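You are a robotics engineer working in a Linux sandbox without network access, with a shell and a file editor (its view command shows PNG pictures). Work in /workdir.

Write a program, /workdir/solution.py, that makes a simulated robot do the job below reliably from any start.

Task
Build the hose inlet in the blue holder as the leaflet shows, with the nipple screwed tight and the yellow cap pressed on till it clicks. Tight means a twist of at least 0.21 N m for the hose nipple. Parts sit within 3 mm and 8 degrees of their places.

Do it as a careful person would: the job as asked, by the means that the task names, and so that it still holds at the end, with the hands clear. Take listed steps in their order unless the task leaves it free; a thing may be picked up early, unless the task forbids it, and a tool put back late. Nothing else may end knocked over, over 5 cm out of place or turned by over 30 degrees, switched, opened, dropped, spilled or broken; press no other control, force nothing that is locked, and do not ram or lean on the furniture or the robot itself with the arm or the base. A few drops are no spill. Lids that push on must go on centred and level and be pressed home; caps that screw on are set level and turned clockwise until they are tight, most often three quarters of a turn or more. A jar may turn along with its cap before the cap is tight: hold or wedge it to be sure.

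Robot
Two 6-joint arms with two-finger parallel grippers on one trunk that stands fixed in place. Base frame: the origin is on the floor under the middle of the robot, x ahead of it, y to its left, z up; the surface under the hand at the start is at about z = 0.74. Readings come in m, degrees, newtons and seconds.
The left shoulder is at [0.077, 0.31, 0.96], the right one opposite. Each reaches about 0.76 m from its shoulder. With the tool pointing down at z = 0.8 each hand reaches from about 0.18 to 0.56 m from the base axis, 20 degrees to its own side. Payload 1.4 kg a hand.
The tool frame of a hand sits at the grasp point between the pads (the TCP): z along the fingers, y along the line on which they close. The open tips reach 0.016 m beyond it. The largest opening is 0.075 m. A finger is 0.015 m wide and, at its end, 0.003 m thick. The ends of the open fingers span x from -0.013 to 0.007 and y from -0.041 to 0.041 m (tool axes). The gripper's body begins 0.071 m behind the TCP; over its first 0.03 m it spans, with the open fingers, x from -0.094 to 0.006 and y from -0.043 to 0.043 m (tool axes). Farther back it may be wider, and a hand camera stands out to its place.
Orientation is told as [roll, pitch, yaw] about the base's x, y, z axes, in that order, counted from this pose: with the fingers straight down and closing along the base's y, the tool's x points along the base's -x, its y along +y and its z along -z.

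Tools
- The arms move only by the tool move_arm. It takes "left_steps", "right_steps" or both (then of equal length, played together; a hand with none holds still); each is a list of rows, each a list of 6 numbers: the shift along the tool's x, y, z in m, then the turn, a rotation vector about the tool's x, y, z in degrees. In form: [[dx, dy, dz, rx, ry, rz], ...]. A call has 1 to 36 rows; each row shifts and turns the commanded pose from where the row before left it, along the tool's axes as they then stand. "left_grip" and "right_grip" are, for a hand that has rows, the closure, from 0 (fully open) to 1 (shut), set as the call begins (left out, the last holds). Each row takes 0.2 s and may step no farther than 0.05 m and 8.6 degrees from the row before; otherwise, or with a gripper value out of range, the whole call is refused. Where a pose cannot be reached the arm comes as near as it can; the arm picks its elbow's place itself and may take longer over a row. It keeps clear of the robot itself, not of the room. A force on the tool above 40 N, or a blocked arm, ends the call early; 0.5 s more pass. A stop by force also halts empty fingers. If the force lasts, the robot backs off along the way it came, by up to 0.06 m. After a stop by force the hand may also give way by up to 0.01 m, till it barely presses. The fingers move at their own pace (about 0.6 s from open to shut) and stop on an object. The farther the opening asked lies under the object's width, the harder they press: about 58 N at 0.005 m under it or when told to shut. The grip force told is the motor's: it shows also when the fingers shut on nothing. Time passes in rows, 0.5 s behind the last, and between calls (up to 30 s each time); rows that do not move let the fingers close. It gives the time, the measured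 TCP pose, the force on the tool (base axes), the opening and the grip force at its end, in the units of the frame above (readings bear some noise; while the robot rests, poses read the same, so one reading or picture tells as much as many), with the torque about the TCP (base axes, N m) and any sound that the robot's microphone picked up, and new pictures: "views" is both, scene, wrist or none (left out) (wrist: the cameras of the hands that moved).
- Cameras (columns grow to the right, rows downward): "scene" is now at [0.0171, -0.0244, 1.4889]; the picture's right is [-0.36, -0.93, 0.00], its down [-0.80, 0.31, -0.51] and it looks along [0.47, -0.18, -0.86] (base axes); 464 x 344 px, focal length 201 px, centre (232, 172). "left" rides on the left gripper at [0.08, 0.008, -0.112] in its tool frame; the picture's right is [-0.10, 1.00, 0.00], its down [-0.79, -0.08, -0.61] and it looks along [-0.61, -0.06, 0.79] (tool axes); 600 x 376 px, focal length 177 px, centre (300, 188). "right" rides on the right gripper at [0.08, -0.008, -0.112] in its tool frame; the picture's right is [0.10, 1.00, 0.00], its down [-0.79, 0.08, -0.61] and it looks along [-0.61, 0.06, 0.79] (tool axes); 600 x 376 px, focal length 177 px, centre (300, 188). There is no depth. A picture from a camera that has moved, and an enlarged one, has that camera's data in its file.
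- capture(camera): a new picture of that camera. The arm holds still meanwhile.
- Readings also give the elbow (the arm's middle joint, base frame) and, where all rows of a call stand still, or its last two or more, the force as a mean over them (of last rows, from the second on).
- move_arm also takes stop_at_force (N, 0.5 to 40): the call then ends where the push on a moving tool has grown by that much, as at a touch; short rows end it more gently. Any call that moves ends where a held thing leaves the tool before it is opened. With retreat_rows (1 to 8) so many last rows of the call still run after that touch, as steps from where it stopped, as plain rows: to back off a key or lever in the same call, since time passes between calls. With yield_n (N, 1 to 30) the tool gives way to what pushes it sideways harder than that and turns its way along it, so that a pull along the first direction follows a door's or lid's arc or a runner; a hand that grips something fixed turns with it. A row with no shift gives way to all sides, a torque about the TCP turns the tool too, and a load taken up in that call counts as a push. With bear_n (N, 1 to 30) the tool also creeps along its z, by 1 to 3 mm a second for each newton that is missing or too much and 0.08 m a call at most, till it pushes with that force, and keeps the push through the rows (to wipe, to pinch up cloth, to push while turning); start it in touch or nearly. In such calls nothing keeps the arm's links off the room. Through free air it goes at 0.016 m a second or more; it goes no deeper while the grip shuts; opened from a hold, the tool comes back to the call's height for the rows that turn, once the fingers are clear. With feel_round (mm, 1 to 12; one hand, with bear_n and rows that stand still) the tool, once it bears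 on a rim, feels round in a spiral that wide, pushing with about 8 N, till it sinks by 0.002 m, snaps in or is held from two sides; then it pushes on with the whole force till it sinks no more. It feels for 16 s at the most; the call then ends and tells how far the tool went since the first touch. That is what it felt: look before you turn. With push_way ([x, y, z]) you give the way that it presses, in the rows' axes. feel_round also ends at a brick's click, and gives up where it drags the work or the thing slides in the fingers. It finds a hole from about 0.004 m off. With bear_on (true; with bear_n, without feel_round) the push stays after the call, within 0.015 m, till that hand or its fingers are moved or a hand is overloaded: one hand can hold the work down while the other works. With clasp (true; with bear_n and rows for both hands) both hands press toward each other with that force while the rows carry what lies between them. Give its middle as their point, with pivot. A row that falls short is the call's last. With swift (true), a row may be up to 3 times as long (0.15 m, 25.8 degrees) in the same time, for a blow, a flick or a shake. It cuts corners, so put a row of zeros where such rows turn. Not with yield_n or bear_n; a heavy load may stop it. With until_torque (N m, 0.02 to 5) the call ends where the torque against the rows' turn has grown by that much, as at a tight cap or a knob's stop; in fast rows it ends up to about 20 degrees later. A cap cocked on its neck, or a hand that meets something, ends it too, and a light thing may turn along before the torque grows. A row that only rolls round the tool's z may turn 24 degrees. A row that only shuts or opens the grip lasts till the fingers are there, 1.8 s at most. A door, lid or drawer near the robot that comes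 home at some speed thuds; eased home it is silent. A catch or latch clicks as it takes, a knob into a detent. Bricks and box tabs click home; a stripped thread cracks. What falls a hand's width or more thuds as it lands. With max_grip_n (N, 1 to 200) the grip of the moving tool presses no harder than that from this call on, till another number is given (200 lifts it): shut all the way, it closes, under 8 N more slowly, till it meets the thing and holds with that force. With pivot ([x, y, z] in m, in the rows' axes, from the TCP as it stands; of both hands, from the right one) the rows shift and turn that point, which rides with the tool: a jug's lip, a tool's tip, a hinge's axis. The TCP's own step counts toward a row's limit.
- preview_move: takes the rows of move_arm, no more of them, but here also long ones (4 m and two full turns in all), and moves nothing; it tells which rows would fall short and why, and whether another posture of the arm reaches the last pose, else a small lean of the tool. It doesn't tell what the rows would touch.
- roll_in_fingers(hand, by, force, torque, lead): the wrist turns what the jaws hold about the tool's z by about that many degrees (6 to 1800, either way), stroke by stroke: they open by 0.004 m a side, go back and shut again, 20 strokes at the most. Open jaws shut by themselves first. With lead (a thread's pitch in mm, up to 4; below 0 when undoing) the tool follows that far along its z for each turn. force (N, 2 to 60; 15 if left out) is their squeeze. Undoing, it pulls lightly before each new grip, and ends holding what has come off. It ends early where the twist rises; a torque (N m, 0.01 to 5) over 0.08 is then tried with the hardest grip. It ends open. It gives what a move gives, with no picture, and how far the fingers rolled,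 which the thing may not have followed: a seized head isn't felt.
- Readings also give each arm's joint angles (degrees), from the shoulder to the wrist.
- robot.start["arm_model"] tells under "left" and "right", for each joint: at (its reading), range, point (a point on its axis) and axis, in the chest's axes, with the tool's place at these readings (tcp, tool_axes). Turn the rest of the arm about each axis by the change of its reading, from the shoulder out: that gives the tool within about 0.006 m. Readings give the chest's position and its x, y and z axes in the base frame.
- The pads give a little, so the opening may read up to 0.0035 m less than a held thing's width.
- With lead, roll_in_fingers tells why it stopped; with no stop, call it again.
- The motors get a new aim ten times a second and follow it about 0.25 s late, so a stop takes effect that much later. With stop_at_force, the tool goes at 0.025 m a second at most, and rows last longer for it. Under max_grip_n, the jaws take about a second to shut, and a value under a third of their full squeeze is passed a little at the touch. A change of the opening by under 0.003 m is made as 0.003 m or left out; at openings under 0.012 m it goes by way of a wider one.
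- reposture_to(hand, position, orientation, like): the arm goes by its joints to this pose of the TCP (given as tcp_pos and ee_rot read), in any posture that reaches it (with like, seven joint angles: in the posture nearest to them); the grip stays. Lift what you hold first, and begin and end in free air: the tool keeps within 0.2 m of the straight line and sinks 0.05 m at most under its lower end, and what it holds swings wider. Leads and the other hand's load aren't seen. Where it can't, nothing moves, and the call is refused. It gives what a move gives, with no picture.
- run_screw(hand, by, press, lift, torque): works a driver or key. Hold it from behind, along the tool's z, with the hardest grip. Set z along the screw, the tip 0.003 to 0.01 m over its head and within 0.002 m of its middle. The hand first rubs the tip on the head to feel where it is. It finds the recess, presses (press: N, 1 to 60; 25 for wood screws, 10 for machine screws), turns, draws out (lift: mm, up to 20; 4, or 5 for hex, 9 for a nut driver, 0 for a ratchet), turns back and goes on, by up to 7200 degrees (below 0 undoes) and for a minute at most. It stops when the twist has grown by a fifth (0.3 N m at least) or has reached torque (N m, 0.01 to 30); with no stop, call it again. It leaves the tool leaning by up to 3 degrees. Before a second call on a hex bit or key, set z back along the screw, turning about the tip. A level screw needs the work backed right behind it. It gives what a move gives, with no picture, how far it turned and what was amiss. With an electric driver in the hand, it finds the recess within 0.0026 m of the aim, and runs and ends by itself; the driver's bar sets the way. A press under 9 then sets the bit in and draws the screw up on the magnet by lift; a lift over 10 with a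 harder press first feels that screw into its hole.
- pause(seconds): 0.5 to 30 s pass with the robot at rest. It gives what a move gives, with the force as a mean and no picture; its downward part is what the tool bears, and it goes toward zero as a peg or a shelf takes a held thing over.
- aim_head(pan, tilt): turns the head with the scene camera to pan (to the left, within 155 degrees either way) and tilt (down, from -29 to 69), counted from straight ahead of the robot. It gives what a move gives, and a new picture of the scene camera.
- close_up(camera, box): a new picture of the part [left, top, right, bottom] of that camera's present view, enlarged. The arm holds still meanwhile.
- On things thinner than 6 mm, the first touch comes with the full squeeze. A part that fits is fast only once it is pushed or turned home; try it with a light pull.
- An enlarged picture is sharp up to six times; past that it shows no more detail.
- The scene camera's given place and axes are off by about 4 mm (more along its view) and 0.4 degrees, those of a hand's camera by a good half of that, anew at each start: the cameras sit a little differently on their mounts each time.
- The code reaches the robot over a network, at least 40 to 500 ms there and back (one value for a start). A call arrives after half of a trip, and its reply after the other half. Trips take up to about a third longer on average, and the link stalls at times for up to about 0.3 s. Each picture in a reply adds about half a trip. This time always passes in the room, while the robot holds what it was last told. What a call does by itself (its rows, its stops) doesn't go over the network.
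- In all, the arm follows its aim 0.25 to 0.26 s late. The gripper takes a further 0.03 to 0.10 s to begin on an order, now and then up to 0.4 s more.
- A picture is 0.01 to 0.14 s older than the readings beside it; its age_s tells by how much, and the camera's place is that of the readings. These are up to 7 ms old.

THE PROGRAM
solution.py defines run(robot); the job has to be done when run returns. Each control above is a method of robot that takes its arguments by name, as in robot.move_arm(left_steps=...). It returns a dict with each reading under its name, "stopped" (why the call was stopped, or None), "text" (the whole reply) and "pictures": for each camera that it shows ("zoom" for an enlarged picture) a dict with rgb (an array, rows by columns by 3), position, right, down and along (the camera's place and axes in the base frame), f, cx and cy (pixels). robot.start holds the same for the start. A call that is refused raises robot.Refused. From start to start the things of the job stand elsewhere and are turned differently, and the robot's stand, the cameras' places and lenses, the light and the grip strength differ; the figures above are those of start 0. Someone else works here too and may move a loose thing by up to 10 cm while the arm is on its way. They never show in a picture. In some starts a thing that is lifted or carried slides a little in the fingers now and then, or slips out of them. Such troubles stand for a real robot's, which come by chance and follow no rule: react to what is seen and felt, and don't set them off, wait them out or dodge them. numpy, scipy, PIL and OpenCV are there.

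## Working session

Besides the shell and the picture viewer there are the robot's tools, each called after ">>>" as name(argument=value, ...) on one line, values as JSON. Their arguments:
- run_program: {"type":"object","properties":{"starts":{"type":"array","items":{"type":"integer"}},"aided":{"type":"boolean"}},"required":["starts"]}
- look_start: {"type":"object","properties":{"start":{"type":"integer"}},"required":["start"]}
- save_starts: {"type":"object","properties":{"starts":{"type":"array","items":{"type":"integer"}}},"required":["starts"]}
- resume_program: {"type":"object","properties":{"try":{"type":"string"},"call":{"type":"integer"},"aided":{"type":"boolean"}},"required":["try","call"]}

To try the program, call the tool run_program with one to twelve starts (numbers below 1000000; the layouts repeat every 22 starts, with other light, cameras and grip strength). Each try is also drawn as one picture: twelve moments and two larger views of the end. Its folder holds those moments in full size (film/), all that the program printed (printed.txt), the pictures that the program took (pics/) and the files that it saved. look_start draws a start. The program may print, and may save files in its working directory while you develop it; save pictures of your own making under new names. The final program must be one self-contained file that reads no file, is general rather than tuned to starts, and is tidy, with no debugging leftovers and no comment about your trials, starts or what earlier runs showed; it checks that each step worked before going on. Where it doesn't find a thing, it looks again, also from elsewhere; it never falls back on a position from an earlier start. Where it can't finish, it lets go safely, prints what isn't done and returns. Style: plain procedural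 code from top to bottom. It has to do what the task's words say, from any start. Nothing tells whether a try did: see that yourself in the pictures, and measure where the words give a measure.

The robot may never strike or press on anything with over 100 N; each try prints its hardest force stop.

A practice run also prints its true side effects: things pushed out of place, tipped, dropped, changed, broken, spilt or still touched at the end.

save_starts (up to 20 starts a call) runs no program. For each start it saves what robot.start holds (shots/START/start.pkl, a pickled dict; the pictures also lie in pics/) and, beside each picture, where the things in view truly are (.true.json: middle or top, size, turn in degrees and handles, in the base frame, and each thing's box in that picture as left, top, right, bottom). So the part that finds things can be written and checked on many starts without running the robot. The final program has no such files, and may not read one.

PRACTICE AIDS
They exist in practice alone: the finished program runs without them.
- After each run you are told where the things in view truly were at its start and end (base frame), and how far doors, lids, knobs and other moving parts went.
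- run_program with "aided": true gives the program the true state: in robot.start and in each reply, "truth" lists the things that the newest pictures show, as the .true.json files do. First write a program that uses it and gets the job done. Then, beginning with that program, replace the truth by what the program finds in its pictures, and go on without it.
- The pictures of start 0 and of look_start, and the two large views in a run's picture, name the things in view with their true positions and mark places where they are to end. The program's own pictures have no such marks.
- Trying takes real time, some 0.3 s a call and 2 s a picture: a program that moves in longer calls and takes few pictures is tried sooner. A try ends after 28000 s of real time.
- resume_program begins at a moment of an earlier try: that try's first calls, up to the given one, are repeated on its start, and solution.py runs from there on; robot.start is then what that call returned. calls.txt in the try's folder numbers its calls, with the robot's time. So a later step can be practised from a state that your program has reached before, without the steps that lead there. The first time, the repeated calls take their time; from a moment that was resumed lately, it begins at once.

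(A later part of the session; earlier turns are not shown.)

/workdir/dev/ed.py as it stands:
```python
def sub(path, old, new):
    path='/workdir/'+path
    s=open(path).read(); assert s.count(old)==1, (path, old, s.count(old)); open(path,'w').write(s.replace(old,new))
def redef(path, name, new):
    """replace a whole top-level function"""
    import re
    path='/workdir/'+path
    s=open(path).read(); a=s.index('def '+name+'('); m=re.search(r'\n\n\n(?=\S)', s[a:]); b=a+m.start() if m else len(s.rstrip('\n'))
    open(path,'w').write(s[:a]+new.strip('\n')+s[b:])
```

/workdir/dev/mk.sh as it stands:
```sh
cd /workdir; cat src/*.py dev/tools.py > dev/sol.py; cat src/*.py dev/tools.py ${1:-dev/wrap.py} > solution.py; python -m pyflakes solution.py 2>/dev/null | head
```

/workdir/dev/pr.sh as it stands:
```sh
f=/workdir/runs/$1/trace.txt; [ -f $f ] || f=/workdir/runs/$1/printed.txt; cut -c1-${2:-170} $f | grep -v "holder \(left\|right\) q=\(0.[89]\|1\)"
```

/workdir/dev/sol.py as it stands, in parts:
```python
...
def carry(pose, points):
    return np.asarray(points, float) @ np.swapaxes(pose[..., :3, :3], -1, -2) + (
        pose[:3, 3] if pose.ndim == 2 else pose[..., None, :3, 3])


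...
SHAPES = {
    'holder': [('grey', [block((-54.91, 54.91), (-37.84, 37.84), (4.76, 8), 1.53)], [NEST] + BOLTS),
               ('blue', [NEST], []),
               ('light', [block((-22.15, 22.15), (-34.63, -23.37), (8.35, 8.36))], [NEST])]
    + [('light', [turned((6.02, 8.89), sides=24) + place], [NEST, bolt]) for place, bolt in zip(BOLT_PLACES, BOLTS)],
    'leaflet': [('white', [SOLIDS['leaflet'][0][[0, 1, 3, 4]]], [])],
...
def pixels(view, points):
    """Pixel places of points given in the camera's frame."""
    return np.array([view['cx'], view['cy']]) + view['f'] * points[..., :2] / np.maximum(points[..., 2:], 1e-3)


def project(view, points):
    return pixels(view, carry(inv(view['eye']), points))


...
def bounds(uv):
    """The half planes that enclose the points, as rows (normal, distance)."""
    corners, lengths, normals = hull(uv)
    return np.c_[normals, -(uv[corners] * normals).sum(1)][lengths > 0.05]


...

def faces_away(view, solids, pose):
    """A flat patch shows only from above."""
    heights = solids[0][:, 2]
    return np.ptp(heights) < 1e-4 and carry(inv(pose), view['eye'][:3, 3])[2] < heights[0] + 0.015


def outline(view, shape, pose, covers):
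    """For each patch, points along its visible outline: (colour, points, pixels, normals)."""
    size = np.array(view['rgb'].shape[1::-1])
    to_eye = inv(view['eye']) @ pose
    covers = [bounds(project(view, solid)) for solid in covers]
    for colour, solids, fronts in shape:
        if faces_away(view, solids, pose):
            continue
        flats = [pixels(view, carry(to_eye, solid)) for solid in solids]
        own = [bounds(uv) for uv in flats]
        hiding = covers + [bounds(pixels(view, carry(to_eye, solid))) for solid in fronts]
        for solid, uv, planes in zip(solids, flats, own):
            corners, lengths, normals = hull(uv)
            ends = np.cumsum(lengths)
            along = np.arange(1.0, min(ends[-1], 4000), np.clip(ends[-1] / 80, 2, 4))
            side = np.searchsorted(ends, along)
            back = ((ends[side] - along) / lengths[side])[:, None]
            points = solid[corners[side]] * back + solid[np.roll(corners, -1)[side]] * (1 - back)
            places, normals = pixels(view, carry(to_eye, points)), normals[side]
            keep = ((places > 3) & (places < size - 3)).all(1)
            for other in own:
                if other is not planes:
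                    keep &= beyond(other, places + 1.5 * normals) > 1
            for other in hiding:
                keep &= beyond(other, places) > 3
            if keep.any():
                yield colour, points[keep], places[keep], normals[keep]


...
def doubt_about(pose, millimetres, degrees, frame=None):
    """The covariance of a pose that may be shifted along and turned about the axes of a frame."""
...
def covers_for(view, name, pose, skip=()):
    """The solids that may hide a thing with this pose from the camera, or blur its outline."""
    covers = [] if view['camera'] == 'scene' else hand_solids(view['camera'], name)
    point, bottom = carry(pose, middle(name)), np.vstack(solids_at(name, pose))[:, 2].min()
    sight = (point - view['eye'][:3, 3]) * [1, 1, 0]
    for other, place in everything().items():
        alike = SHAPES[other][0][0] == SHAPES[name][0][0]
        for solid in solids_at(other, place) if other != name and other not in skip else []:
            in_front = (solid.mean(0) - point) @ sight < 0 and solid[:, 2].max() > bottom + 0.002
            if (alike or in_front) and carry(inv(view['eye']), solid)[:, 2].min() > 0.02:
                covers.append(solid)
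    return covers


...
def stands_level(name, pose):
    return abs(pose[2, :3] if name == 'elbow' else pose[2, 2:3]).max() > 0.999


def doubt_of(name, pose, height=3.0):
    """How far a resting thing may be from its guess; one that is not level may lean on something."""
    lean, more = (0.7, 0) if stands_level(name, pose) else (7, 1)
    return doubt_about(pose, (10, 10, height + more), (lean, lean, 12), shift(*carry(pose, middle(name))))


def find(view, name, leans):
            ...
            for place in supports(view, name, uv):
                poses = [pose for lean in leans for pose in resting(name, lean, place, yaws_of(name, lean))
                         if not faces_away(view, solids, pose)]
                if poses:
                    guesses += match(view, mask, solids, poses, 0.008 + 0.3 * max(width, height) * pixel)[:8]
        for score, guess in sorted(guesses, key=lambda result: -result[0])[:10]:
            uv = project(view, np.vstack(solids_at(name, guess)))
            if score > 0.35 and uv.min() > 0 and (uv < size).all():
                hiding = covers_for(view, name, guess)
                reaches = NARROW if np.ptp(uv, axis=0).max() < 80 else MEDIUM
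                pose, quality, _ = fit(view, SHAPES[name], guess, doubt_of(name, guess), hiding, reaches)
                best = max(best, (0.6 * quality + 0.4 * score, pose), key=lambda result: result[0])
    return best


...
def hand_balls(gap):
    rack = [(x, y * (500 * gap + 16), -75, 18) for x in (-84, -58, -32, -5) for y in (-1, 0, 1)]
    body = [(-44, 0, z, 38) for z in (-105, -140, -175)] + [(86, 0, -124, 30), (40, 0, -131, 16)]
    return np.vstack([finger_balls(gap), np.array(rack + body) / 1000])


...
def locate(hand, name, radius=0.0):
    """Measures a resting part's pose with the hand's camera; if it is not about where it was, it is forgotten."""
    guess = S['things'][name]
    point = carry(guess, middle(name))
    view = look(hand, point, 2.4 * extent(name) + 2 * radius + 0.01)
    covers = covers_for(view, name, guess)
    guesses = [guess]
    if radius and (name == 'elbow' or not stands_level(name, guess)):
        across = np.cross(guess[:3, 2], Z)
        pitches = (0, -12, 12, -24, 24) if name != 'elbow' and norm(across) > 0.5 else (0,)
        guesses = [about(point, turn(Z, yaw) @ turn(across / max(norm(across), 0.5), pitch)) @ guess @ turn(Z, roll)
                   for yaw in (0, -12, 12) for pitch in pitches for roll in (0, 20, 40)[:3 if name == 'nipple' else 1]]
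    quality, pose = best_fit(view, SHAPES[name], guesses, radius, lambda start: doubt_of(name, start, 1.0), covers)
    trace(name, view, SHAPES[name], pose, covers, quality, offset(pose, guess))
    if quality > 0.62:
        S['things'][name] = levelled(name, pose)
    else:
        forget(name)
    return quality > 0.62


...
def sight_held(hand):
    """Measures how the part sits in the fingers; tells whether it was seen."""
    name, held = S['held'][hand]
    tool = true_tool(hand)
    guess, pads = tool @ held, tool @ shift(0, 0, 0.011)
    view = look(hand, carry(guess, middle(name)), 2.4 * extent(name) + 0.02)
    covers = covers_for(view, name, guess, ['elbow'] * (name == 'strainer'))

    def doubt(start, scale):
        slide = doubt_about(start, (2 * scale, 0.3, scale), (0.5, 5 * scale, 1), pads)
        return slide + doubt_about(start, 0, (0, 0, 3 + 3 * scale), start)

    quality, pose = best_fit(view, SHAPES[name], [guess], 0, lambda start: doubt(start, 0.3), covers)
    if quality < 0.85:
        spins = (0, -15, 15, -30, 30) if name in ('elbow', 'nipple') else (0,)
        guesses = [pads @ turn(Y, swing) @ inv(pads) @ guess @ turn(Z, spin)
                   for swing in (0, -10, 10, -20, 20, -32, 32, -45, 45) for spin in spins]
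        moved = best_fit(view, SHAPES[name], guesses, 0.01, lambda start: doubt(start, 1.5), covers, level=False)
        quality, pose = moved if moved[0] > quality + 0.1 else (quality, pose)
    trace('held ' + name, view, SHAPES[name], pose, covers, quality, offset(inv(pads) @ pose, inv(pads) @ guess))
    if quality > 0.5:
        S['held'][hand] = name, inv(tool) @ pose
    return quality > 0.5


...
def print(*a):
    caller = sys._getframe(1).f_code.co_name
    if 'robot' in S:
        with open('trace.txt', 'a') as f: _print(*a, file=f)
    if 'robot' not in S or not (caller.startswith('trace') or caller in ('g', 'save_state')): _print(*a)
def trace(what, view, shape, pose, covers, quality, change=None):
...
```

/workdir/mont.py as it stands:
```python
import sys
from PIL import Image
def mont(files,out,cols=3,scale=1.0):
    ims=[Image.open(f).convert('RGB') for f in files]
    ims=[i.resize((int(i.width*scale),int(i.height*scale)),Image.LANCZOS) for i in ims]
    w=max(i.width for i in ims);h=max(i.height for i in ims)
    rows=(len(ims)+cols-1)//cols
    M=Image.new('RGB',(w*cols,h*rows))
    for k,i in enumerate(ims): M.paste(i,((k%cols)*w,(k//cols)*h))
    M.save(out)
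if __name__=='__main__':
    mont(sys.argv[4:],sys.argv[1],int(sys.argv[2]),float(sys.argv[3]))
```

View /tmp/m.png

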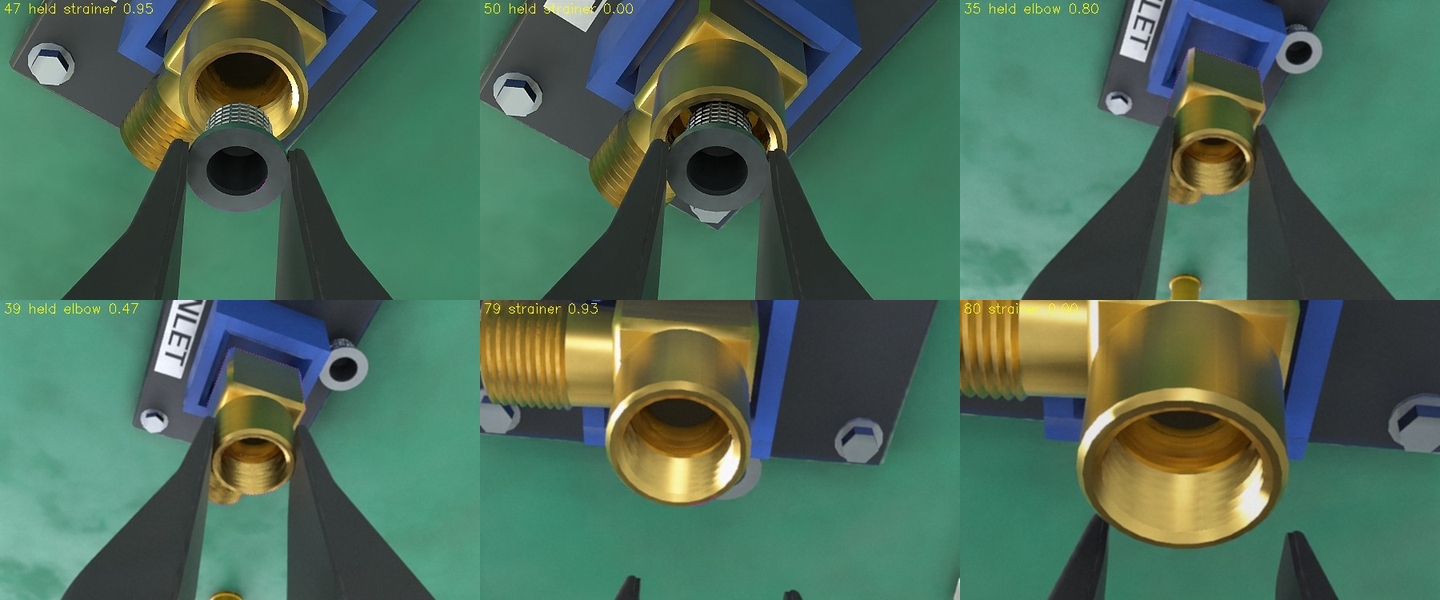

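```bash
cd /workdir && sh dev/pr.sh 039_start18 150 | grep -v "line_up\|inlet right\|depth" | sed -n '24,125p'; sh dev/pr.sh 039_start29 170 | grep -B16 -A12 "not clicked"
```

```text
  c56 gripped: off [-1.1 -0.1 -2.2 -0.   0.2 -0.2] lead [-0.   0.2 -0.2 -0.1  0.1  0.2] F [-0.1, -0.3, 0.2] M [-0.03, -0.02, -0.02] gap 0.0246 grip 28
  [30] c60 held elbow right q=0.86 [ 0.7  0.1  0.1 -0.1  0.7 -0.1]
  [31] c62 held elbow right q=0.61 [-2.9 -0.3  0.8  0.1 -9.2 -0.6]
  [33] c64 held elbow right q=0.56 [ 0.8 -0.   0.1  0.1  0.9  0.3]
  [35] c68 held elbow right q=0.53 [ 0.3 -0.2  0.1  0.2  0.4  0.4]
  [37] c72 held elbow right q=0.51 [ 0.  -0.   0.   0.1  0.   0.1]
c90 NOTE elbow seated leans False
Done: elbow into the holder
STATE 4 call 90
  plan strainer cost 1.4 st 1/2 rank 0 slant 20 from [ 0.502 -0.165  0.767] tilt 20 to [ 0.548 -0.1    0.821] tilt 20
  [40] c93 strainer right q=0.91 [-1.2  0.4  0.3  0.3 -0.3  1.7]
  [41] c96 strainer right q=0.80 [-0.3  0.3  0.   0.2 -0.2 -1.6]
  c111 at grip: off [-0.5  0.1 -0.2 -0.  -0.2  0.1] lead [ 1.7  0.9  3.3  0.3 -0.4 -0.2] F [-2.7, -0.4, 0.2] M [0.01, -0.03, 0.02] gap 0.0305 grip 0.1
  c112 gripped: off [-0.3  0.6  0.6  0.2 -0.2 -0. ] lead [ 1.5  0.4  2.5  0.1 -0.3 -0.1] F [0.7, -0.2, 0.3] M [0.02, -0.03, 0.01] gap 0.0167 grip 12.0
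  [42] c116 held strainer right q=0.12 [ -1.5   6.3   8.1  -0.  -32.3  -0.3]
Trying again: the strainer sits badly in the fingers
  plan strainer cost 0.3 st 2/4 rank 0 slant 20 from [ 0.505 -0.166  0.767] tilt 20 to [ 0.342 -0.001  0.767] tilt 20
  [43] c122 held strainer right q=0.78 [ -1.5  -3.    0.2  -2.9  -0.2 -14. ]
  c128 down: off [ 1.5  1.6  1.2  0.6 -0.2  0.1] lead [-2.4 -3.  -9.4 -0.6  0.3  0.1] F [-2.1, -1.0, 4.1] M [-0.01, -0.01, 0.0] gap 0.0167 grip 11.8
  [44] c133 strainer right q=0.96 [ 1.   3.   2.1  1.3  0.2 -1.9]
  plan strainer cost 1.2 st 1/2 rank 0 slant 20 from [0.341 0.002 0.769] tilt 20 to [ 0.548 -0.1    0.821] tilt 20
  [45] c136 strainer right q=0.94 [-0.5 -0.6  1.   1.   0.  -0.8]
  [46] c139 strainer right q=0.87 [-0.1 -0.8  0.3  0.6  0.1  1.4]
  c143 at grip: off [-0.3  0.1  0.   0.   0.  -0.2] lead [ 0.4 -0.7 -1.9 -0.3 -0.1  0.1] F [-0.6, -0.2, 0.1] M [0.01, 0.02, -0.03] gap 0.0307 grip 0.1
  c144 gripped: off [ 0.4  0.4 -1.6 -0.1 -0.2  0.1] lead [-0.3 -1.  -0.3 -0.2  0.2 -0.2] F [-0.5, 0.3, -0.9] M [0.0, 0.04, 0.01] gap 0.0167 grip 11.5
  [47] c148 held strainer right q=0.84 [-0.4 -1.8  0.5 -2.1 -0.8 -3.3]
  [48] c150 held strainer right q=0.80 [ 1.6  0.4  2.7 -0.6 -1.  -0.6]
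  [50] c152 held strainer right q=0.77 [-0.9  0.  -0.1 -0.2 -0.4 -0.1]
  [53] c156 held strainer right q=0.77 [ 0.1 -0.1 -0.1 -0.1  0.1 -0.3]
  [56] c161 held strainer right q=0.78 [ 0.1  0.1 -0.1 -0.1  0.1 -0.1]
  [59] c179 held strainer right q=0.77 [ 0.1  0.  -0.1 -0.1  0.  -0.1]
  [62] c184 held strainer right q=0.76 [ 0.  -0.  -0.1 -0.1  0.  -0.2]
  [65] c193 held strainer right q=0.81 [ 0.3  0.  -0.1 -0.   0.1 -0. ]
  [68] c209 held strainer right q=0.78 [-0.1 -0.  -0.1 -0.1 -0.  -0.2]
  [72] c219 socket strainer ring 1.00 outside 0.000
c219 NOTE strainer seated leans False
Done: strainer into the elbow
STATE 3 call 219
  plan gasket cost 2.1 st 1/2 rank 0 slant 25 from [0.446 0.07  0.775] tilt 25 to [ 0.546 -0.1    0.821] tilt 25
  [73] c222 gasket right q=1.00 [-0.5  1.2  1.9  0.5 -0.4  0.2]
  [74] c225 gasket right q=1.00 [-2.1 -0.7  1.   0.4  0.   1.5]
  c228 at grip: off [ 0.2 -0.1 -0.5 -0.2  0.1 -0. ] lead [-1.   0.1 -1.3  0.1  0.3 -0. ] F [1.4, 0.4, 0.0] M [0.0, -0.01, 0.0] gap 0.0307 grip 0.1
  c229 gripped: off [ 0.  -0.3 -1.7 -0.1  0.3  0. ] lead [-0.8  0.3 -0.1 -0.   0.2 -0.1] F [0.7, 0.3, 1.4] M [-0.02, 0.0, 0.01] gap 0.0176 grip 6.2
  [75] c233 held gasket right q=1.00 [-1.  -2.7  0.4 -0.9 -1.6 -1.3]
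  [76] c235 held gasket right q=1.00 [ 0.3  0.3  0.  -0.1  0.4  0.2]
  [78] c237 held gasket right q=1.00 [-0.4  0.1 -0.1 -0.1 -0.1  0.3]
  [81] c243 held gasket right q=1.00 [ 0.   0.  -0.  -0.1  0.2 -0.1]
  [84] c257 held gasket right q=1.00 [-0.   0.  -0.  -0.   0.1 -0.2]
  [87] c262 held gasket right q=1.00 [-0.  -0.   0.   0.1 -0.1  0.3]
  [91] c272 socket gasket ring 1.00 outside 0.000
c272 NOTE gasket seated leans False
Done: gasket onto the strainer
STATE 2 call 272
Trying again: there is no way to take the nipple
  [92] c276 board scene q=0.92 
  [93] c277 cap scene q=0.99 
  [94] c279 nipple scene q=0.76 
  [95] c282 sought nipple right q=0.89 
  [96] c283 sought nipple right q=0.80 
  plan nipple cost 10.8 st 2/77 rank 1 slant -40 from [ 0.671 -0.031  0.76 ] tilt 56 to [ 0.361 -0.185  0.791] tilt 40
  [97] c286 nipple right q=0.96 [ 1.6 -1.5 -0.8  1.7 -0.2  0.6]
Trying again: there is no way to take the nipple
  [98] c290 board scene q=0.92 
  [99] c291 cap scene q=0.99 
  [100] c293 nipple scene q=0.76 
  [101] c296 sought nipple right q=0.90 
  [102] c297 sought nipple right q=0.80 
  plan nipple cost 14.9 st 2/77 rank 2 slant -40 from [ 0.67  -0.03   0.762] tilt 55 to [ 0.362 -0.187  0.79 ] tilt 40
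  [103] c300 nipple right q=0.97 [ 1.4 -0.9 -0.1  1.9  0.   0.8]
  [104] c303 nipple right q=0.92 [ 0.4 -1.1 -0.7 -0.1 -0.1 -0.2]
  c318 at grip: off [ 0.4  0.1  1.4  0.3 -0.4  0.5] lead [ -3.9  -4.3 -14.   -1.2   1.3  -0.5] F [-0.2, -0.5, 2.4] M [-0.02, 0.06, -0.03] gap 0.0253 g
  c319 gripped: off [-0.3 -0.4 -0.4 -0.  -0.   0.4] lead [ -3.1  -3.7 -12.2  -0.8   1.   -0.4] F [-1.9, -0.3, 1.3] M [0.04, 0.08, 0.01] gap 0.0116 gri
  [105] c323 held nipple right q=0.34 [-0.4  0.2 -0.3 -0.1 -0.6 -0.1]
Trying again: the nipple sits badly in the fingers
  plan nipple cost 1.8 st 1/76 rank 2 slant -40 from [ 0.67  -0.031  0.761] tilt 55 to [ 0.363 -0.186  0.791] tilt 40
  [106] c330 held nipple right q=0.85 [-0.4  0.8 -0.1 -0.2 -0.2 -0.9]
  c333 down: off [ 0.2  0.8 -1.1  0.1  0.2 -0.1] lead [ 0.8  1.4  1.6  0.7  0.2 -0.2] F [-1.0, 0.1, -1.2] M [-0.01, -0.01, -0.01] gap 0.0116 grip 32.5
  [107] c339 nipple right q=0.82 [ 0.2  1.5 -0.9  0.2  0.1 -0.7]
  plan nipple cost 1.3 st 1/2 rank 0 slant 20 from [ 0.357 -0.175  0.783] tilt 20 to [ 0.544 -0.1    0.843] tilt 20
  [108] c342 nipple right q=0.89 [ 2.5  0.9 -0.5 -0.1  0.3 -1. ]
  [109] c344 nipple right q=0.89 [ 0.1 -0.9 -0.1  0.1  0.5 -0.1]
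  c346 at grip: off [ 0.5 -0.1  0.3 -0.1  0.2 -0.1] lead [-0.8 -1.4 -0.9 -0.3  0.1  0.1] F [0.2, 0.1, 0.4] M [-0.01, 0.01, -0.01] gap 0.0256 grip 0.1
  c347 gripped: off [ 0.7 -0.6  0.5 -0.1 -0.1  0.1] lead [-1.  -0.9 -1.1 -0.2  0.3 -0.1] F [0.6, 0.6, 1.8] M [-0.01, 0.0, 0.01] gap 0.012 grip 32.8
  [110] c351 held nipple right q=0.89 [-0.  -0.3  0.1  0.1  0.1 -0.3]
  [111] c353 held nipple right q=0.97 [-0.6 -0.   0.1 -0.1 -0.4 -0.2]
  [113] c355 held nipple right q=0.97 [ 0.5  0.1 -0.   0.   0.6 -0.1]
  [116] c359 held nipple right q=0.97 [-0.2  0.3  0.1 -0.2 -0.3  0. ]
  [119] c364 held nipple right q=0.98 [ 0.2 -0.2  0.1  0.2  0.1  0. ]
  [122] c373 held nipple right q=0.98 [-0.3  0.   0.  -0.1 -0.1  0.1]
  [125] c377 held nipple right q=0.99 [ 0.  -0.  -0.  -0.   0.1 -0.2]
  [129] c392 fitted nipple right q=0.89 [ 0.  -0.1 38.9  0.8  0.4 44.2]
c392 NOTE nipple seated leans False
c392 NOTE inlet_grip right tilt 25.0 sweep 120
  [133] c399 fitted nipple right q=0.92 [ -0.   -0.2  39.5  -0.1  -0.2 104.4]
    tw M 0.05 off [ 0.2 -1.1 -0.1] lag 0.3 gap 0.0119
    tw M 0.00 off [-0.7 -0.1 -0. ] lag 0.2 gap 0.0119
    tw M 0.10 off [-1.   0.2 -0.3] lag 0.3 gap 0.0119
  [135] c408 fitted nipple right q=0.93 [  0.4  -0.4  38.7  -0.3  -0.2 124.2]
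    tw M 0.00 off [-0.5  0.6 -2.2] lag 0.5 gap 0.0119
    tw M 0.07 off [ 0.2 -1.  -2. ] lag 0.2 gap 0.0119
    tw M 0.11 off [-0.4  1.1 -2.2] lag 0.3 gap 0.0119
  [137] c419 fitted nipple right q=0.93 [  0.4  -0.5  38.4  -0.1  -0.2 144.5]
c483 NOTE inlet_grip right tilt 15.0 sweep 0
  [150] c487 inlet right q=0.88 [ 0.4 -0.3 -0.   0.   0.  -1.8]
    pr 0 F [-4.1, -1.8, -0.3] astray [-1.7 -1.  -0.8 -0.3  0.3 -0.1]
    pr 3 F [4.3, 2.4, 3.8] astray [-1.5 -0.3  0.   0.  -0.   0.1]
    pr 6 F [1.4, 0.4, 8.9] astray [-1.3 -0.  -0.  -0.2  0.2  0.1]
    pr 10 F [-2.7, -1.3, 9.6] astray [-1.2 -1.2 -1.1 -0.4  0.6  0.1]
    pr 14 F [0.4, 0.3, 14.3] astray [-0.4 -0.7 -0.4 -0.5  0.5  0.1]
    pr 18 F [-3.4, -1.0, 16.5] astray [-0.3  0.5 -0.  -0.4  0.3  0.2]
    pr 22 F [-1.1, -0.6, 20.5] astray [ 1.1 -0.2  0.8 -0.3 -0.1  0.1]
    pr 25 F [-3.1, -1.2, 23.6] astray [ 1.6  0.7  1.3 -0.3 -0.2  0.2]
    pr 28 F [-0.4, 0.7, 25.3] astray [ 0.8 -0.   0.1 -0.2 -0.4  0.2]
    pr 30 F [-2.2, -0.8, 27.0] astray [ 0.9  1.  -0.6 -0.6  0.1  0.3]
    pr 32 F [-1.0, 0.4, 27.8] astray [ 1.2 -0.3 -3.8 -0.6  0.3  0.1]
    pr 33 F [0.0, -0.1, 29.5] astray [ 1.   0.1 -4.2 -0.4  0.   0.3]
  c506 move_arm !! stopped in row 1 (right hand): the arm was blocked (hand on something outside); the comman []
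    pr 34 F [-1.1, -1.3, 1.6] astray [ 5.9  3.2 11.8  0.8 -1.9  0.3]
Trying again: the cap has not clicked
  [153] c517 inlet right q=0.82 [ 0.1 -0.1  0.  -0.   0.  -1.2]
  [154] c518 fitted cap right q=0.94 [ 0.2 -0.3 66.9  0.2  0.3 -3.8]
c518 NOTE cap seated leans False
c518 NOTE inlet_grip right tilt 15.0 sweep 0
  [156] c522 inlet right q=0.90 [ 0.3 -0.1 -0.   0.   0.  -1.8]
    pr 0 F [0.8, 2.0, 5.0] astray [ 1.7  0.4 -1.2 -0.4  0.5  0. ]
  c527 move_arm !!  ['heard: snap']
    pr 3 F [-2.3, -0.5, 6.8] astray [ 1.9  1.4 -0.8 -0.5  0.2  0.1]
  [159] c534 inlet right q=0.90 [ 0.1 -0.4 -0.  -0.   0.  -2. ]
  [160] c535 fitted cap right q=0.99 [ 0.3 -0.4 67.7  0.7  0.3 -3.2]
c535 NOTE cap seated leans False
Done: cap pressed on
```

```bash
cd /workdir && cat src/85_fastening.py src/90_main.py src/10_geometry.py
```

```text
# ---------------------------------------------------------------- screwing and pressing

TIGHT = 0.38
THREAD_DEPTH = 0.0075
# The joints' stiffness in N m per degree, and what the links bend on top of the joints' give.
STIFFNESS, BENDING = np.radians([80, 80, 80, 40, 10, 10]), 0.12


def swing(hand, grip, start, end, lead=np.zeros(6), step=6):
    """Turns the tool about the inlet's axis, clockwise as the angle grows. Returns the twist that it meets."""
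    angles = np.linspace(start, end, int(abs(end - start) / step) + 2)
    poses = [nudged(as_read(hand, floor() @ turn(Z, -angle) @ grip), lead) for angle in angles]
    reply = play(hand, straight(S['aim'][hand], poses[0]) + poses[1:])
    if halted(reply):
        raise Trouble('the hand was stopped while turning')
    return reply[hand + '_moment'][2]


def stroke(hand, grip, angles, press, step, limit=np.inf):
    """Turns what the fingers hold through the angles, keeping to its axis, unless the twist reaches the limit.

    Returns the twists that were read.
    """
    lead, twists = np.r_[0, 0, -press, 0, 0, 0], []
    for start, end in zip(angles, angles[1:]):
        twists.append(swing(hand, grip, start, end, lead, step))
        goal = floor() @ turn(Z, -end) @ grip
        lead[:2] = np.clip(lead[:2] + 0.5 * offset(goal, true_tool(hand))[:2], -0.006, 0.006)
        trace_twist(hand, goal)
        if np.mean(twists[-2:]) > limit and len(twists) > 1 or abs(S['gap'][hand] - S['width']) > 0.003:
            break
    relax(hand)
    return twists


def nipple_yaw():
    return heading(S['built']['nipple'][:3, 0])


def run_down():
    """Screws the nipple in by its barb, which slips in the fingers before the thread could strip.

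    Returns the twist that the hand reads while the nipple runs freely.
    """
    S['width'], first_depth = 0.0127, depth_of('nipple')
    hand, first, reach = inlet_grip(SOCKET_HEIGHT - first_depth + 0.038, PAD, 0.026, np.arange(0, 360, 10), 150)
    # The hexagon repeats every 60 degrees, so only other strokes show whether it has followed.
    sweep = max(angle for angle in (30, 40, 80, 90, 100, 140, 150) if angle <= reach)
    approach(hand, first, 0.026)
    settle(hand, as_it_leans(first), 0.002, 0.002)
    expected, twists = None, []
    for _ in range(2200 // sweep):
        if not (sight_holder(hand) and sight_fitted(hand, 'nipple')):
            raise Trouble('the nipple does not stand straight in the socket')
        trace_note('depth', depth_of('nipple'), 'behind', None if expected is None else wrapped(nipple_yaw() - expected, 60))
        if expected is not None and abs(wrapped(nipple_yaw() - expected, 60)) > 12 and depth_of('nipple') > THREAD_DEPTH:
            let_go(hand, 0.02)
            return np.median(twists)
        grip = shift(z=first_depth - depth_of('nipple')) @ first
        settle(hand, floor() @ grip, 0.001, 0.0015, 6)
        set_gap(hand, 0, 35)
        twists += stroke(hand, grip, np.linspace(0, sweep, sweep // 35 + 2), 0.003, 6)
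        expected = nipple_yaw() - sweep
        set_gap(hand, 0.026)
        swing(hand, grip, sweep, 0)
    raise Trouble('the nipple does not run down its thread')


def tighten(drag):
    """Takes the nipple by its hexagon and turns it until the twist has grown by TIGHT over the drag."""
    S['width'] = 0.026
    for _ in range(8):
        yaw = nipple_yaw()
        hand, grip, sweep = inlet_grip(SOCKET_HEIGHT - depth_of('nipple') + 0.02, PAD, 0.042,
                                       yaw + np.arange(30, 360, 60), 60)
        approach(hand, grip, 0.042)
        settle(hand, shift(z=0.012) @ as_it_leans(grip), 0.002, 0.002)
        if not (sight_holder(hand) and sight_fitted(hand, 'nipple')):
            raise Trouble('the hexagon is not to be seen')
        grip = turn(Z, wrapped(nipple_yaw() - yaw, 60)) @ grip
        settle(hand, floor() @ grip, 0.0007, 0.001, 10)
        set_gap(hand, 0)
        trace_state('hex', hand, floor() @ grip)
        twists = [0, 0]
        if abs(S['gap'][hand] - 0.0254) < 0.0015:
            twists = stroke(hand, grip, np.arange(0, sweep - 5, 2), 0.001, 1, drag + TIGHT)
        set_gap(hand, 0.042)
        sight_fitted(hand, 'nipple')
        rise(hand, 0.05)
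        if np.mean(twists[-2:]) > drag + TIGHT:
            print('The nipple is tightened to about %.2f N m.' % (np.mean(twists[-2:]) - drag))
            return
    raise Trouble('the nipple does not get tight')


def screw():
    tighten(run_down())


def pressing(hand, tool, force):
    """The command under which the soft joints push the finger tips straight down with this force."""
    q = read_joints(hand, tool)
    levers = (carry(tool_pose(hand, q + 0.001 * np.eye(6)), [TIP])[:, 0, 2]
              - carry(tool_pose(hand, q), TIP)[2]) / np.radians(0.001)
    return tool_pose(hand, q - force * levers / STIFFNESS)


def press():
    """Presses the cap down with the shut finger tips, harder and harder until it clicks."""
    S['width'] = 0
    height = SOCKET_HEIGHT - depth_of('nipple') + NIPPLE_LENGTH - depth_of('cap') + 0.021
    hand, grip, _ = inlet_grip(height, TIP, 0, SPINS)
    approach(hand, grip, 0)
    settle(hand, shift(z=0.012) @ as_it_leans(grip), 0.002, 0.002)
    sight_holder(hand)
    settle(hand, shift(z=0.004) @ floor() @ grip, 0.001, 0.002)
    tool = floor() @ grip
    lead = offset(S['aim'][hand], S['read'][hand]) * [1, 1, 0, 0, 0, 0]
    for force in (0, 3, 6, 10, 14, 18, 22, 25, 28, 30, 32, 33, 34, 34, 34, 35, 36, 38, 40):
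        command = pressing(hand, tool, force)
        reply = play(hand, straight(S['aim'][hand], nudged(command, lead), 0.004))
        astray = offset(true_tool(hand), tool) - BENDING * offset(command, pressing(hand, tool, 0))
        trace_press(hand, force, astray)
        if S['clicked'] or halted(reply) or norm(astray[:2]) > 0.006 or astray[2] < -0.015:
            break
        lead[:2] -= 0.4 * astray[:2]
    if not halted(reply):
        play(hand, straight(S['aim'][hand], as_read(hand, tool), 0.006))
    rise(hand, 0.03)
    if not S['clicked']:
        raise Trouble('the cap has not clicked')


def fasten(name, action):
    """Puts the part in and makes it fast, trying again after each setback."""
    for _ in range(4):
        install(name)
        try:
            action()
            if in_place(name):
                return
        except Trouble as trouble:
            recover(trouble)
    raise Trouble('the ' + name + ' could not be made fast')


# ---------------------------------------------------------------- the job

def prepare(robot):
    S.update(robot=robot, held={}, things={}, built={}, last={}, failed=[], trying=None, width=0, clicked=False,
             lens=dict(robot.start['pictures']))
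    start_calibration(robot.start)
    for hand in SIDE:
        play(hand, by_joints(hand, joints_for(hand, S['aim'][hand]), joints_for(hand, parking(hand)), 0.04))
    find_fixtures()
    survey_all()
    for hand in SIDE:
        calibrate(hand)
    survey_all()


def run(robot):
    steps = [('elbow into the holder', lambda: install('elbow')),
             ('strainer into the elbow', lambda: install('strainer')),
             ('gasket onto the strainer', lambda: install('gasket')),
             ('nipple screwed tight', lambda: fasten('nipple', screw)),
             ('cap pressed on', lambda: fasten('cap', press))]
    try:
        prepare(robot)
        make_room()
        while steps:
            steps[0][1]()
            print('Done:', steps.pop(0)[0])
            trace_save(steps)
    except (Trouble, Impasse) as trouble:
        print('Given up:', trouble)
        print('Not done:', ', '.join(words for words, _ in steps))
    try:
        park()
    except Trouble as trouble:
        print('The hands are not parked:', trouble)
"""Builds the hose inlet: elbow, strainer, gasket, nipple and cap, in the leaflet's order.

The bolted-down holder serves as a calibration target for both arms and all cameras. Parts are
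located by fitting their outlines to enlarged pictures. Poses are 4 x 4 matrices in metres;
angles are in degrees, and the dimensions of the parts in millimetres.
"""
import cv2
import numpy as np
from numpy.linalg import inv, norm
from scipy.spatial import ConvexHull
from scipy.spatial.transform import Rotation

TABLE = 0.74
X, Y, Z = np.eye(3)
S = {}


class Trouble(Exception):
    """A step did not work."""


class Slip(Trouble):
    """A part has left the fingers."""


class Impasse(Exception):
    """Trying again would not help."""


# ---------------------------------------------------------------- poses

def shift(x=0.0, y=0.0, z=0.0):
    pose = np.eye(4)
    pose[:3, 3] = x, y, z
    return pose


def turn(axis, degrees):
    """Rotation about a unit axis; an array of angles gives an array of poses."""
    angle = np.radians(degrees)[..., None, None]
    cross = np.cross(np.eye(3), axis)
    pose = np.zeros(angle.shape[:-2] + (4, 4))
    pose[..., :3, :3] = np.eye(3) + np.sin(angle) * cross + (1 - np.cos(angle)) * cross @ cross
    pose[..., 3, 3] = 1
    return pose


def carry(pose, points):
    return np.asarray(points, float) @ np.swapaxes(pose[..., :3, :3], -1, -2) + (
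        pose[:3, 3] if pose.ndim == 2 else pose[..., None, :3, 3])


def nudged(pose, change):
    """The pose shifted by change[:3] and turned about its own origin by change[3:] (radians)."""
    moved = shift(*(pose[:3, 3] + change[:3]))
    moved[:3, :3] = cv2.Rodrigues(np.asarray(change[3:], float))[0] @ pose[:3, :3]
    return moved


def offset(pose, origin):
    """The change that nudges origin to pose."""
    rotation = Rotation.from_matrix(pose[:3, :3] @ origin[:3, :3].T)
    return np.r_[pose[:3, 3] - origin[:3, 3], rotation.as_rotvec()]


def spread(millimetres, degrees):
    return np.r_[np.ones(3) * millimetres / 1000, np.radians(np.ones(3) * degrees)]


def heading(vector):
    return np.degrees(np.arctan2(vector[..., 1], vector[..., 0]))


def angle_between(a, b):
    return np.degrees(np.arccos(np.clip(a @ b / norm(a) / norm(b), -1, 1)))


def wrapped(degrees, period=360):
    return (degrees + period / 2) % period - period / 2


DOWN = turn(Y, 180)


def hand_pose(position, yaw, tilt=0.0):
    """Fingers down, then tilted so that they point away from the hand's camera."""
    return shift(*position) @ turn(Z, yaw) @ turn(Y, -tilt) @ DOWN
```

```bash
cd /workdir && python mont.py /tmp/m.png 3 0.8 runs/039_start18/fit_030.jpg runs/039_start18/fit_031.jpg runs/039_start18/fit_037.jpg runs/039_start18/fit_042.jpg runs/039_start18/fit_104.jpg runs/039_start18/fit_105.jpg
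```

```text
(no output)
```

View /tmp/m.png

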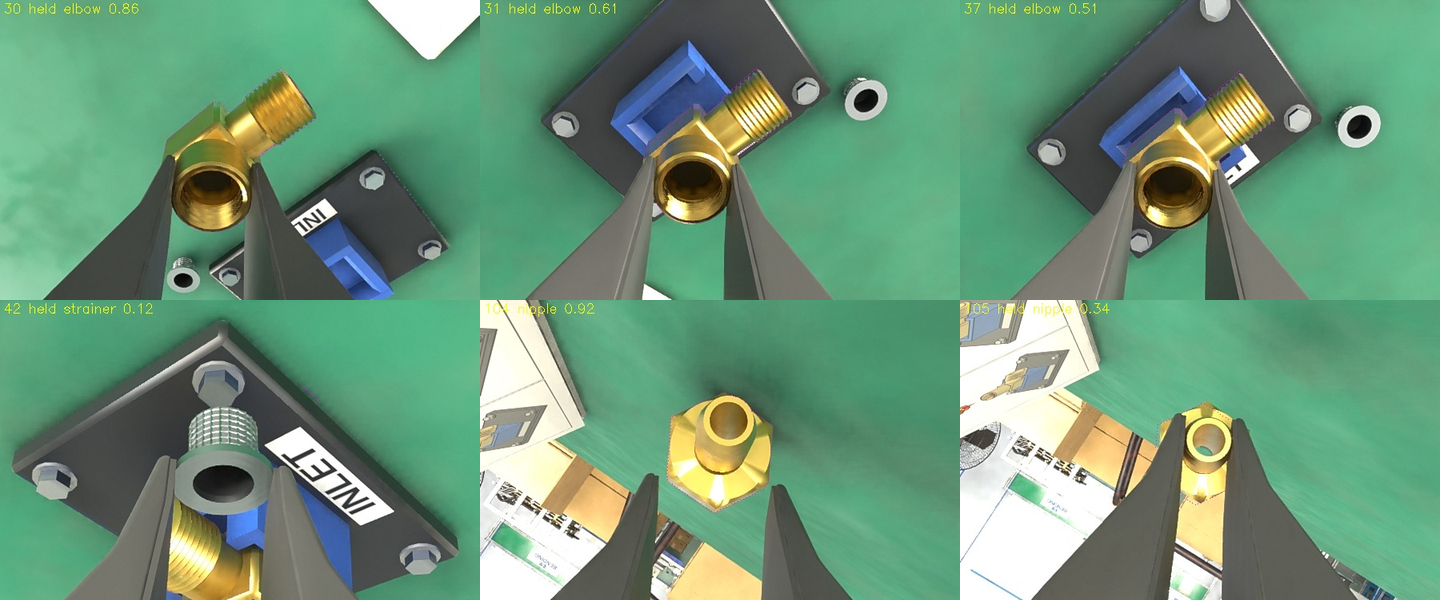

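```bash
cd /workdir && cat > /tmp/e.py <<'E'
import sys; sys.path.insert(0,'dev')
from ed import *
sub('src/40_vision.py', """    covers = [bounds(project(view, solid)) for solid in covers]
    for colour, solids, fronts in shape:""", """    covers = [(solid[:, 2].max(), bounds(project(view, solid))) for solid in covers]
    for colour, solids, fronts in shape:""")
sub('src/40_vision.py', """        hiding = covers + [bounds(pixels(view, carry(to_eye, solid))) for solid in fronts]
""", """        # What lies below a flat patch neither hides it nor blurs its outline.
        lowest = carry(pose, solids[0])[:, 2].min() + 0.002 if is_flat(solids) else -np.inf
        hiding = [planes for top, planes in covers if top > lowest]
        hiding += [bounds(pixels(view, carry(to_eye, solid))) for solid in fronts]
""")
redef('src/40_vision.py', 'faces_away', '''def is_flat(solids):
    return np.ptp(solids[0][:, 2]) < 1e-4


def faces_away(view, solids, pose):
    """A flat patch shows only from above."""
    return is_flat(solids) and carry(inv(pose), view['eye'][:3, 3])[2] < solids[0][0, 2] + 0.015
''')
sub('src/50_calibration.py', "alike = SHAPES[other][0][0] == SHAPES[name][0][0]", "alike = SHAPES[name][0][0] in ('grey', SHAPES[other][0][0])")
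sub('src/75_handling.py', "covers_for(view, name, guess, ['elbow'] * (name == 'strainer'))", "covers_for(view, name, guess)")
sub('src/75_handling.py', "lambda start: doubt_of(name, start, 1.0), covers)", "lambda start: doubt_of(name, start), covers)")
sub('src/55_finding.py', "def doubt_of(name, pose, height=3.0):", "def doubt_of(name, pose):")
sub('src/55_finding.py', "    lean, more = (0.7, 0) if stands_level(name, pose) else (7, 1)\n    return doubt_about(pose, (10, 10, height + more), (lean, lean, 12)", "    lean = 0.7 if stands_level(name, pose) else 7\n    return doubt_about(pose, (10, 10, 3), (lean, lean, 12)")
sub('src/58_clearance.py', "rack = [(x, y * (500 * gap + 16), -75, 18) for x in (-84, -58, -32, -5) for y in (-1, 0, 1)]", "rack = [(x, y * (500 * gap + 16), -74, 19) for x in (-89, -61, -33, -5) for y in (-1, 0, 1)]")
E
python /tmp/e.py && sh dev/mk.sh && cat > /tmp/t.py <<'E'
import sys,pickle,glob; sys.path.insert(0,'dev')
from sol import *
for d in sorted(glob.glob('runs/03[89]_start*')):
    lines=[l for l in open(d+'/trace.txt')] if glob.glob(d+'/trace.txt') else [l for l in open(d+'/printed.txt')]
    out=[]
    for l in lines:
        if ' held ' in l and 'q=' in l:
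            q=float(l.split('q=')[1][:4]); v=np.array(l.split('q=')[1][4:].strip().strip('[]').split(),float)
            if abs(v[4])>4 or abs(v[[0,2]]).max()>2.6 or q<0.6: out.append(l.rstrip())
    if out: print(d); print('\n'.join(out))
E
python /tmp/t.py
```

```text
runs/038_start11
  [41] c100 held elbow right q=0.53 [ 0.1 -0.   0.1 -0.   0.  -0.1]
  [83] c263 held nipple left q=0.93 [-3.3 -0.1 -3.2  1.8 -5.  -1.2]
  [84] c265 held nipple left q=0.63 [ 11.   -1.5  12.1 -11.5  31.1  14.1]
runs/038_start14
  [148] c448 held nipple left q=0.86 [-3.9 -0.4  2.1 -0.6 -3.6 -1.2]
  [212] c667 held cap left q=1.00 [ 0.2 -1.6 -0.6 -0.3 -4.6 -4. ]
runs/038_start15
  [34] c63 held elbow right q=1.00 [-1.3  0.   3.5 -0.1 -4.1 -0.2]
runs/038_start3
  [40] c102 held elbow right q=0.98 [-2.7 -0.7  2.7  0.1  2.2  0.6]
  [58] c184 held strainer right q=0.76 [ -6.4  -0.2   3.1  -0.3 -23.8  -1.6]
  [59] c186 held strainer right q=0.82 [ 3.8 -0.  -3.5 -0.1 23.6 -1.5]
runs/038_start6
  [52] c124 held strainer right q=0.00 [0. 0. 0. 0. 0. 0.]
  [66] c175 held strainer right q=0.00 [0. 0. 0. 0. 0. 0.]
runs/038_start9
  [90] c273 held nipple left q=0.87 [ 2.7  0.1  2.5 -0.2  9.7  0. ]
runs/039_start16
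  [37] c64 held elbow right q=0.55 [-0.1 -0.   0.1 -0.   0.1  0. ]
  [42] c99 held strainer left q=0.56 [-0.4  0.8 -0.  -0.1 -0.   1.1]
runs/039_start17
  [39] c139 held elbow right q=0.47 [-0.1  0.  -0.  -0.  -0.1  0.2]
  [145] c469 held nipple right q=0.96 [ 2.6  1.7  4.2  0.3 12.8 -0.3]
runs/039_start18
  [31] c62 held elbow right q=0.61 [-2.9 -0.3  0.8  0.1 -9.2 -0.6]
  [33] c64 held elbow right q=0.56 [ 0.8 -0.   0.1  0.1  0.9  0.3]
  [35] c68 held elbow right q=0.53 [ 0.3 -0.2  0.1  0.2  0.4  0.4]
  [37] c72 held elbow right q=0.51 [ 0.  -0.   0.   0.1  0.   0.1]
  [42] c116 held strainer right q=0.12 [ -1.5   6.3   8.1  -0.  -32.3  -0.3]
  [48] c150 held strainer right q=0.80 [ 1.6  0.4  2.7 -0.6 -1.  -0.6]
  [105] c323 held nipple right q=0.34 [-0.4  0.2 -0.3 -0.1 -0.6 -0.1]
runs/039_start19
  [88] c269 held nipple left q=0.55 [-2.7  1.6  3.9  1.4 -9.7  1.3]
runs/039_start25
  [82] c224 held nipple left q=0.84 [ 3.4  0.   3.5 -0.6  6.   0.1]
  [94] c275 held nipple left q=0.78 [ 2.2  0.9  1.3  0.3  7.7 -0.1]
runs/039_start28
  [50] c132 held strainer right q=0.00 [0. 0. 0. 0. 0. 0.]
```

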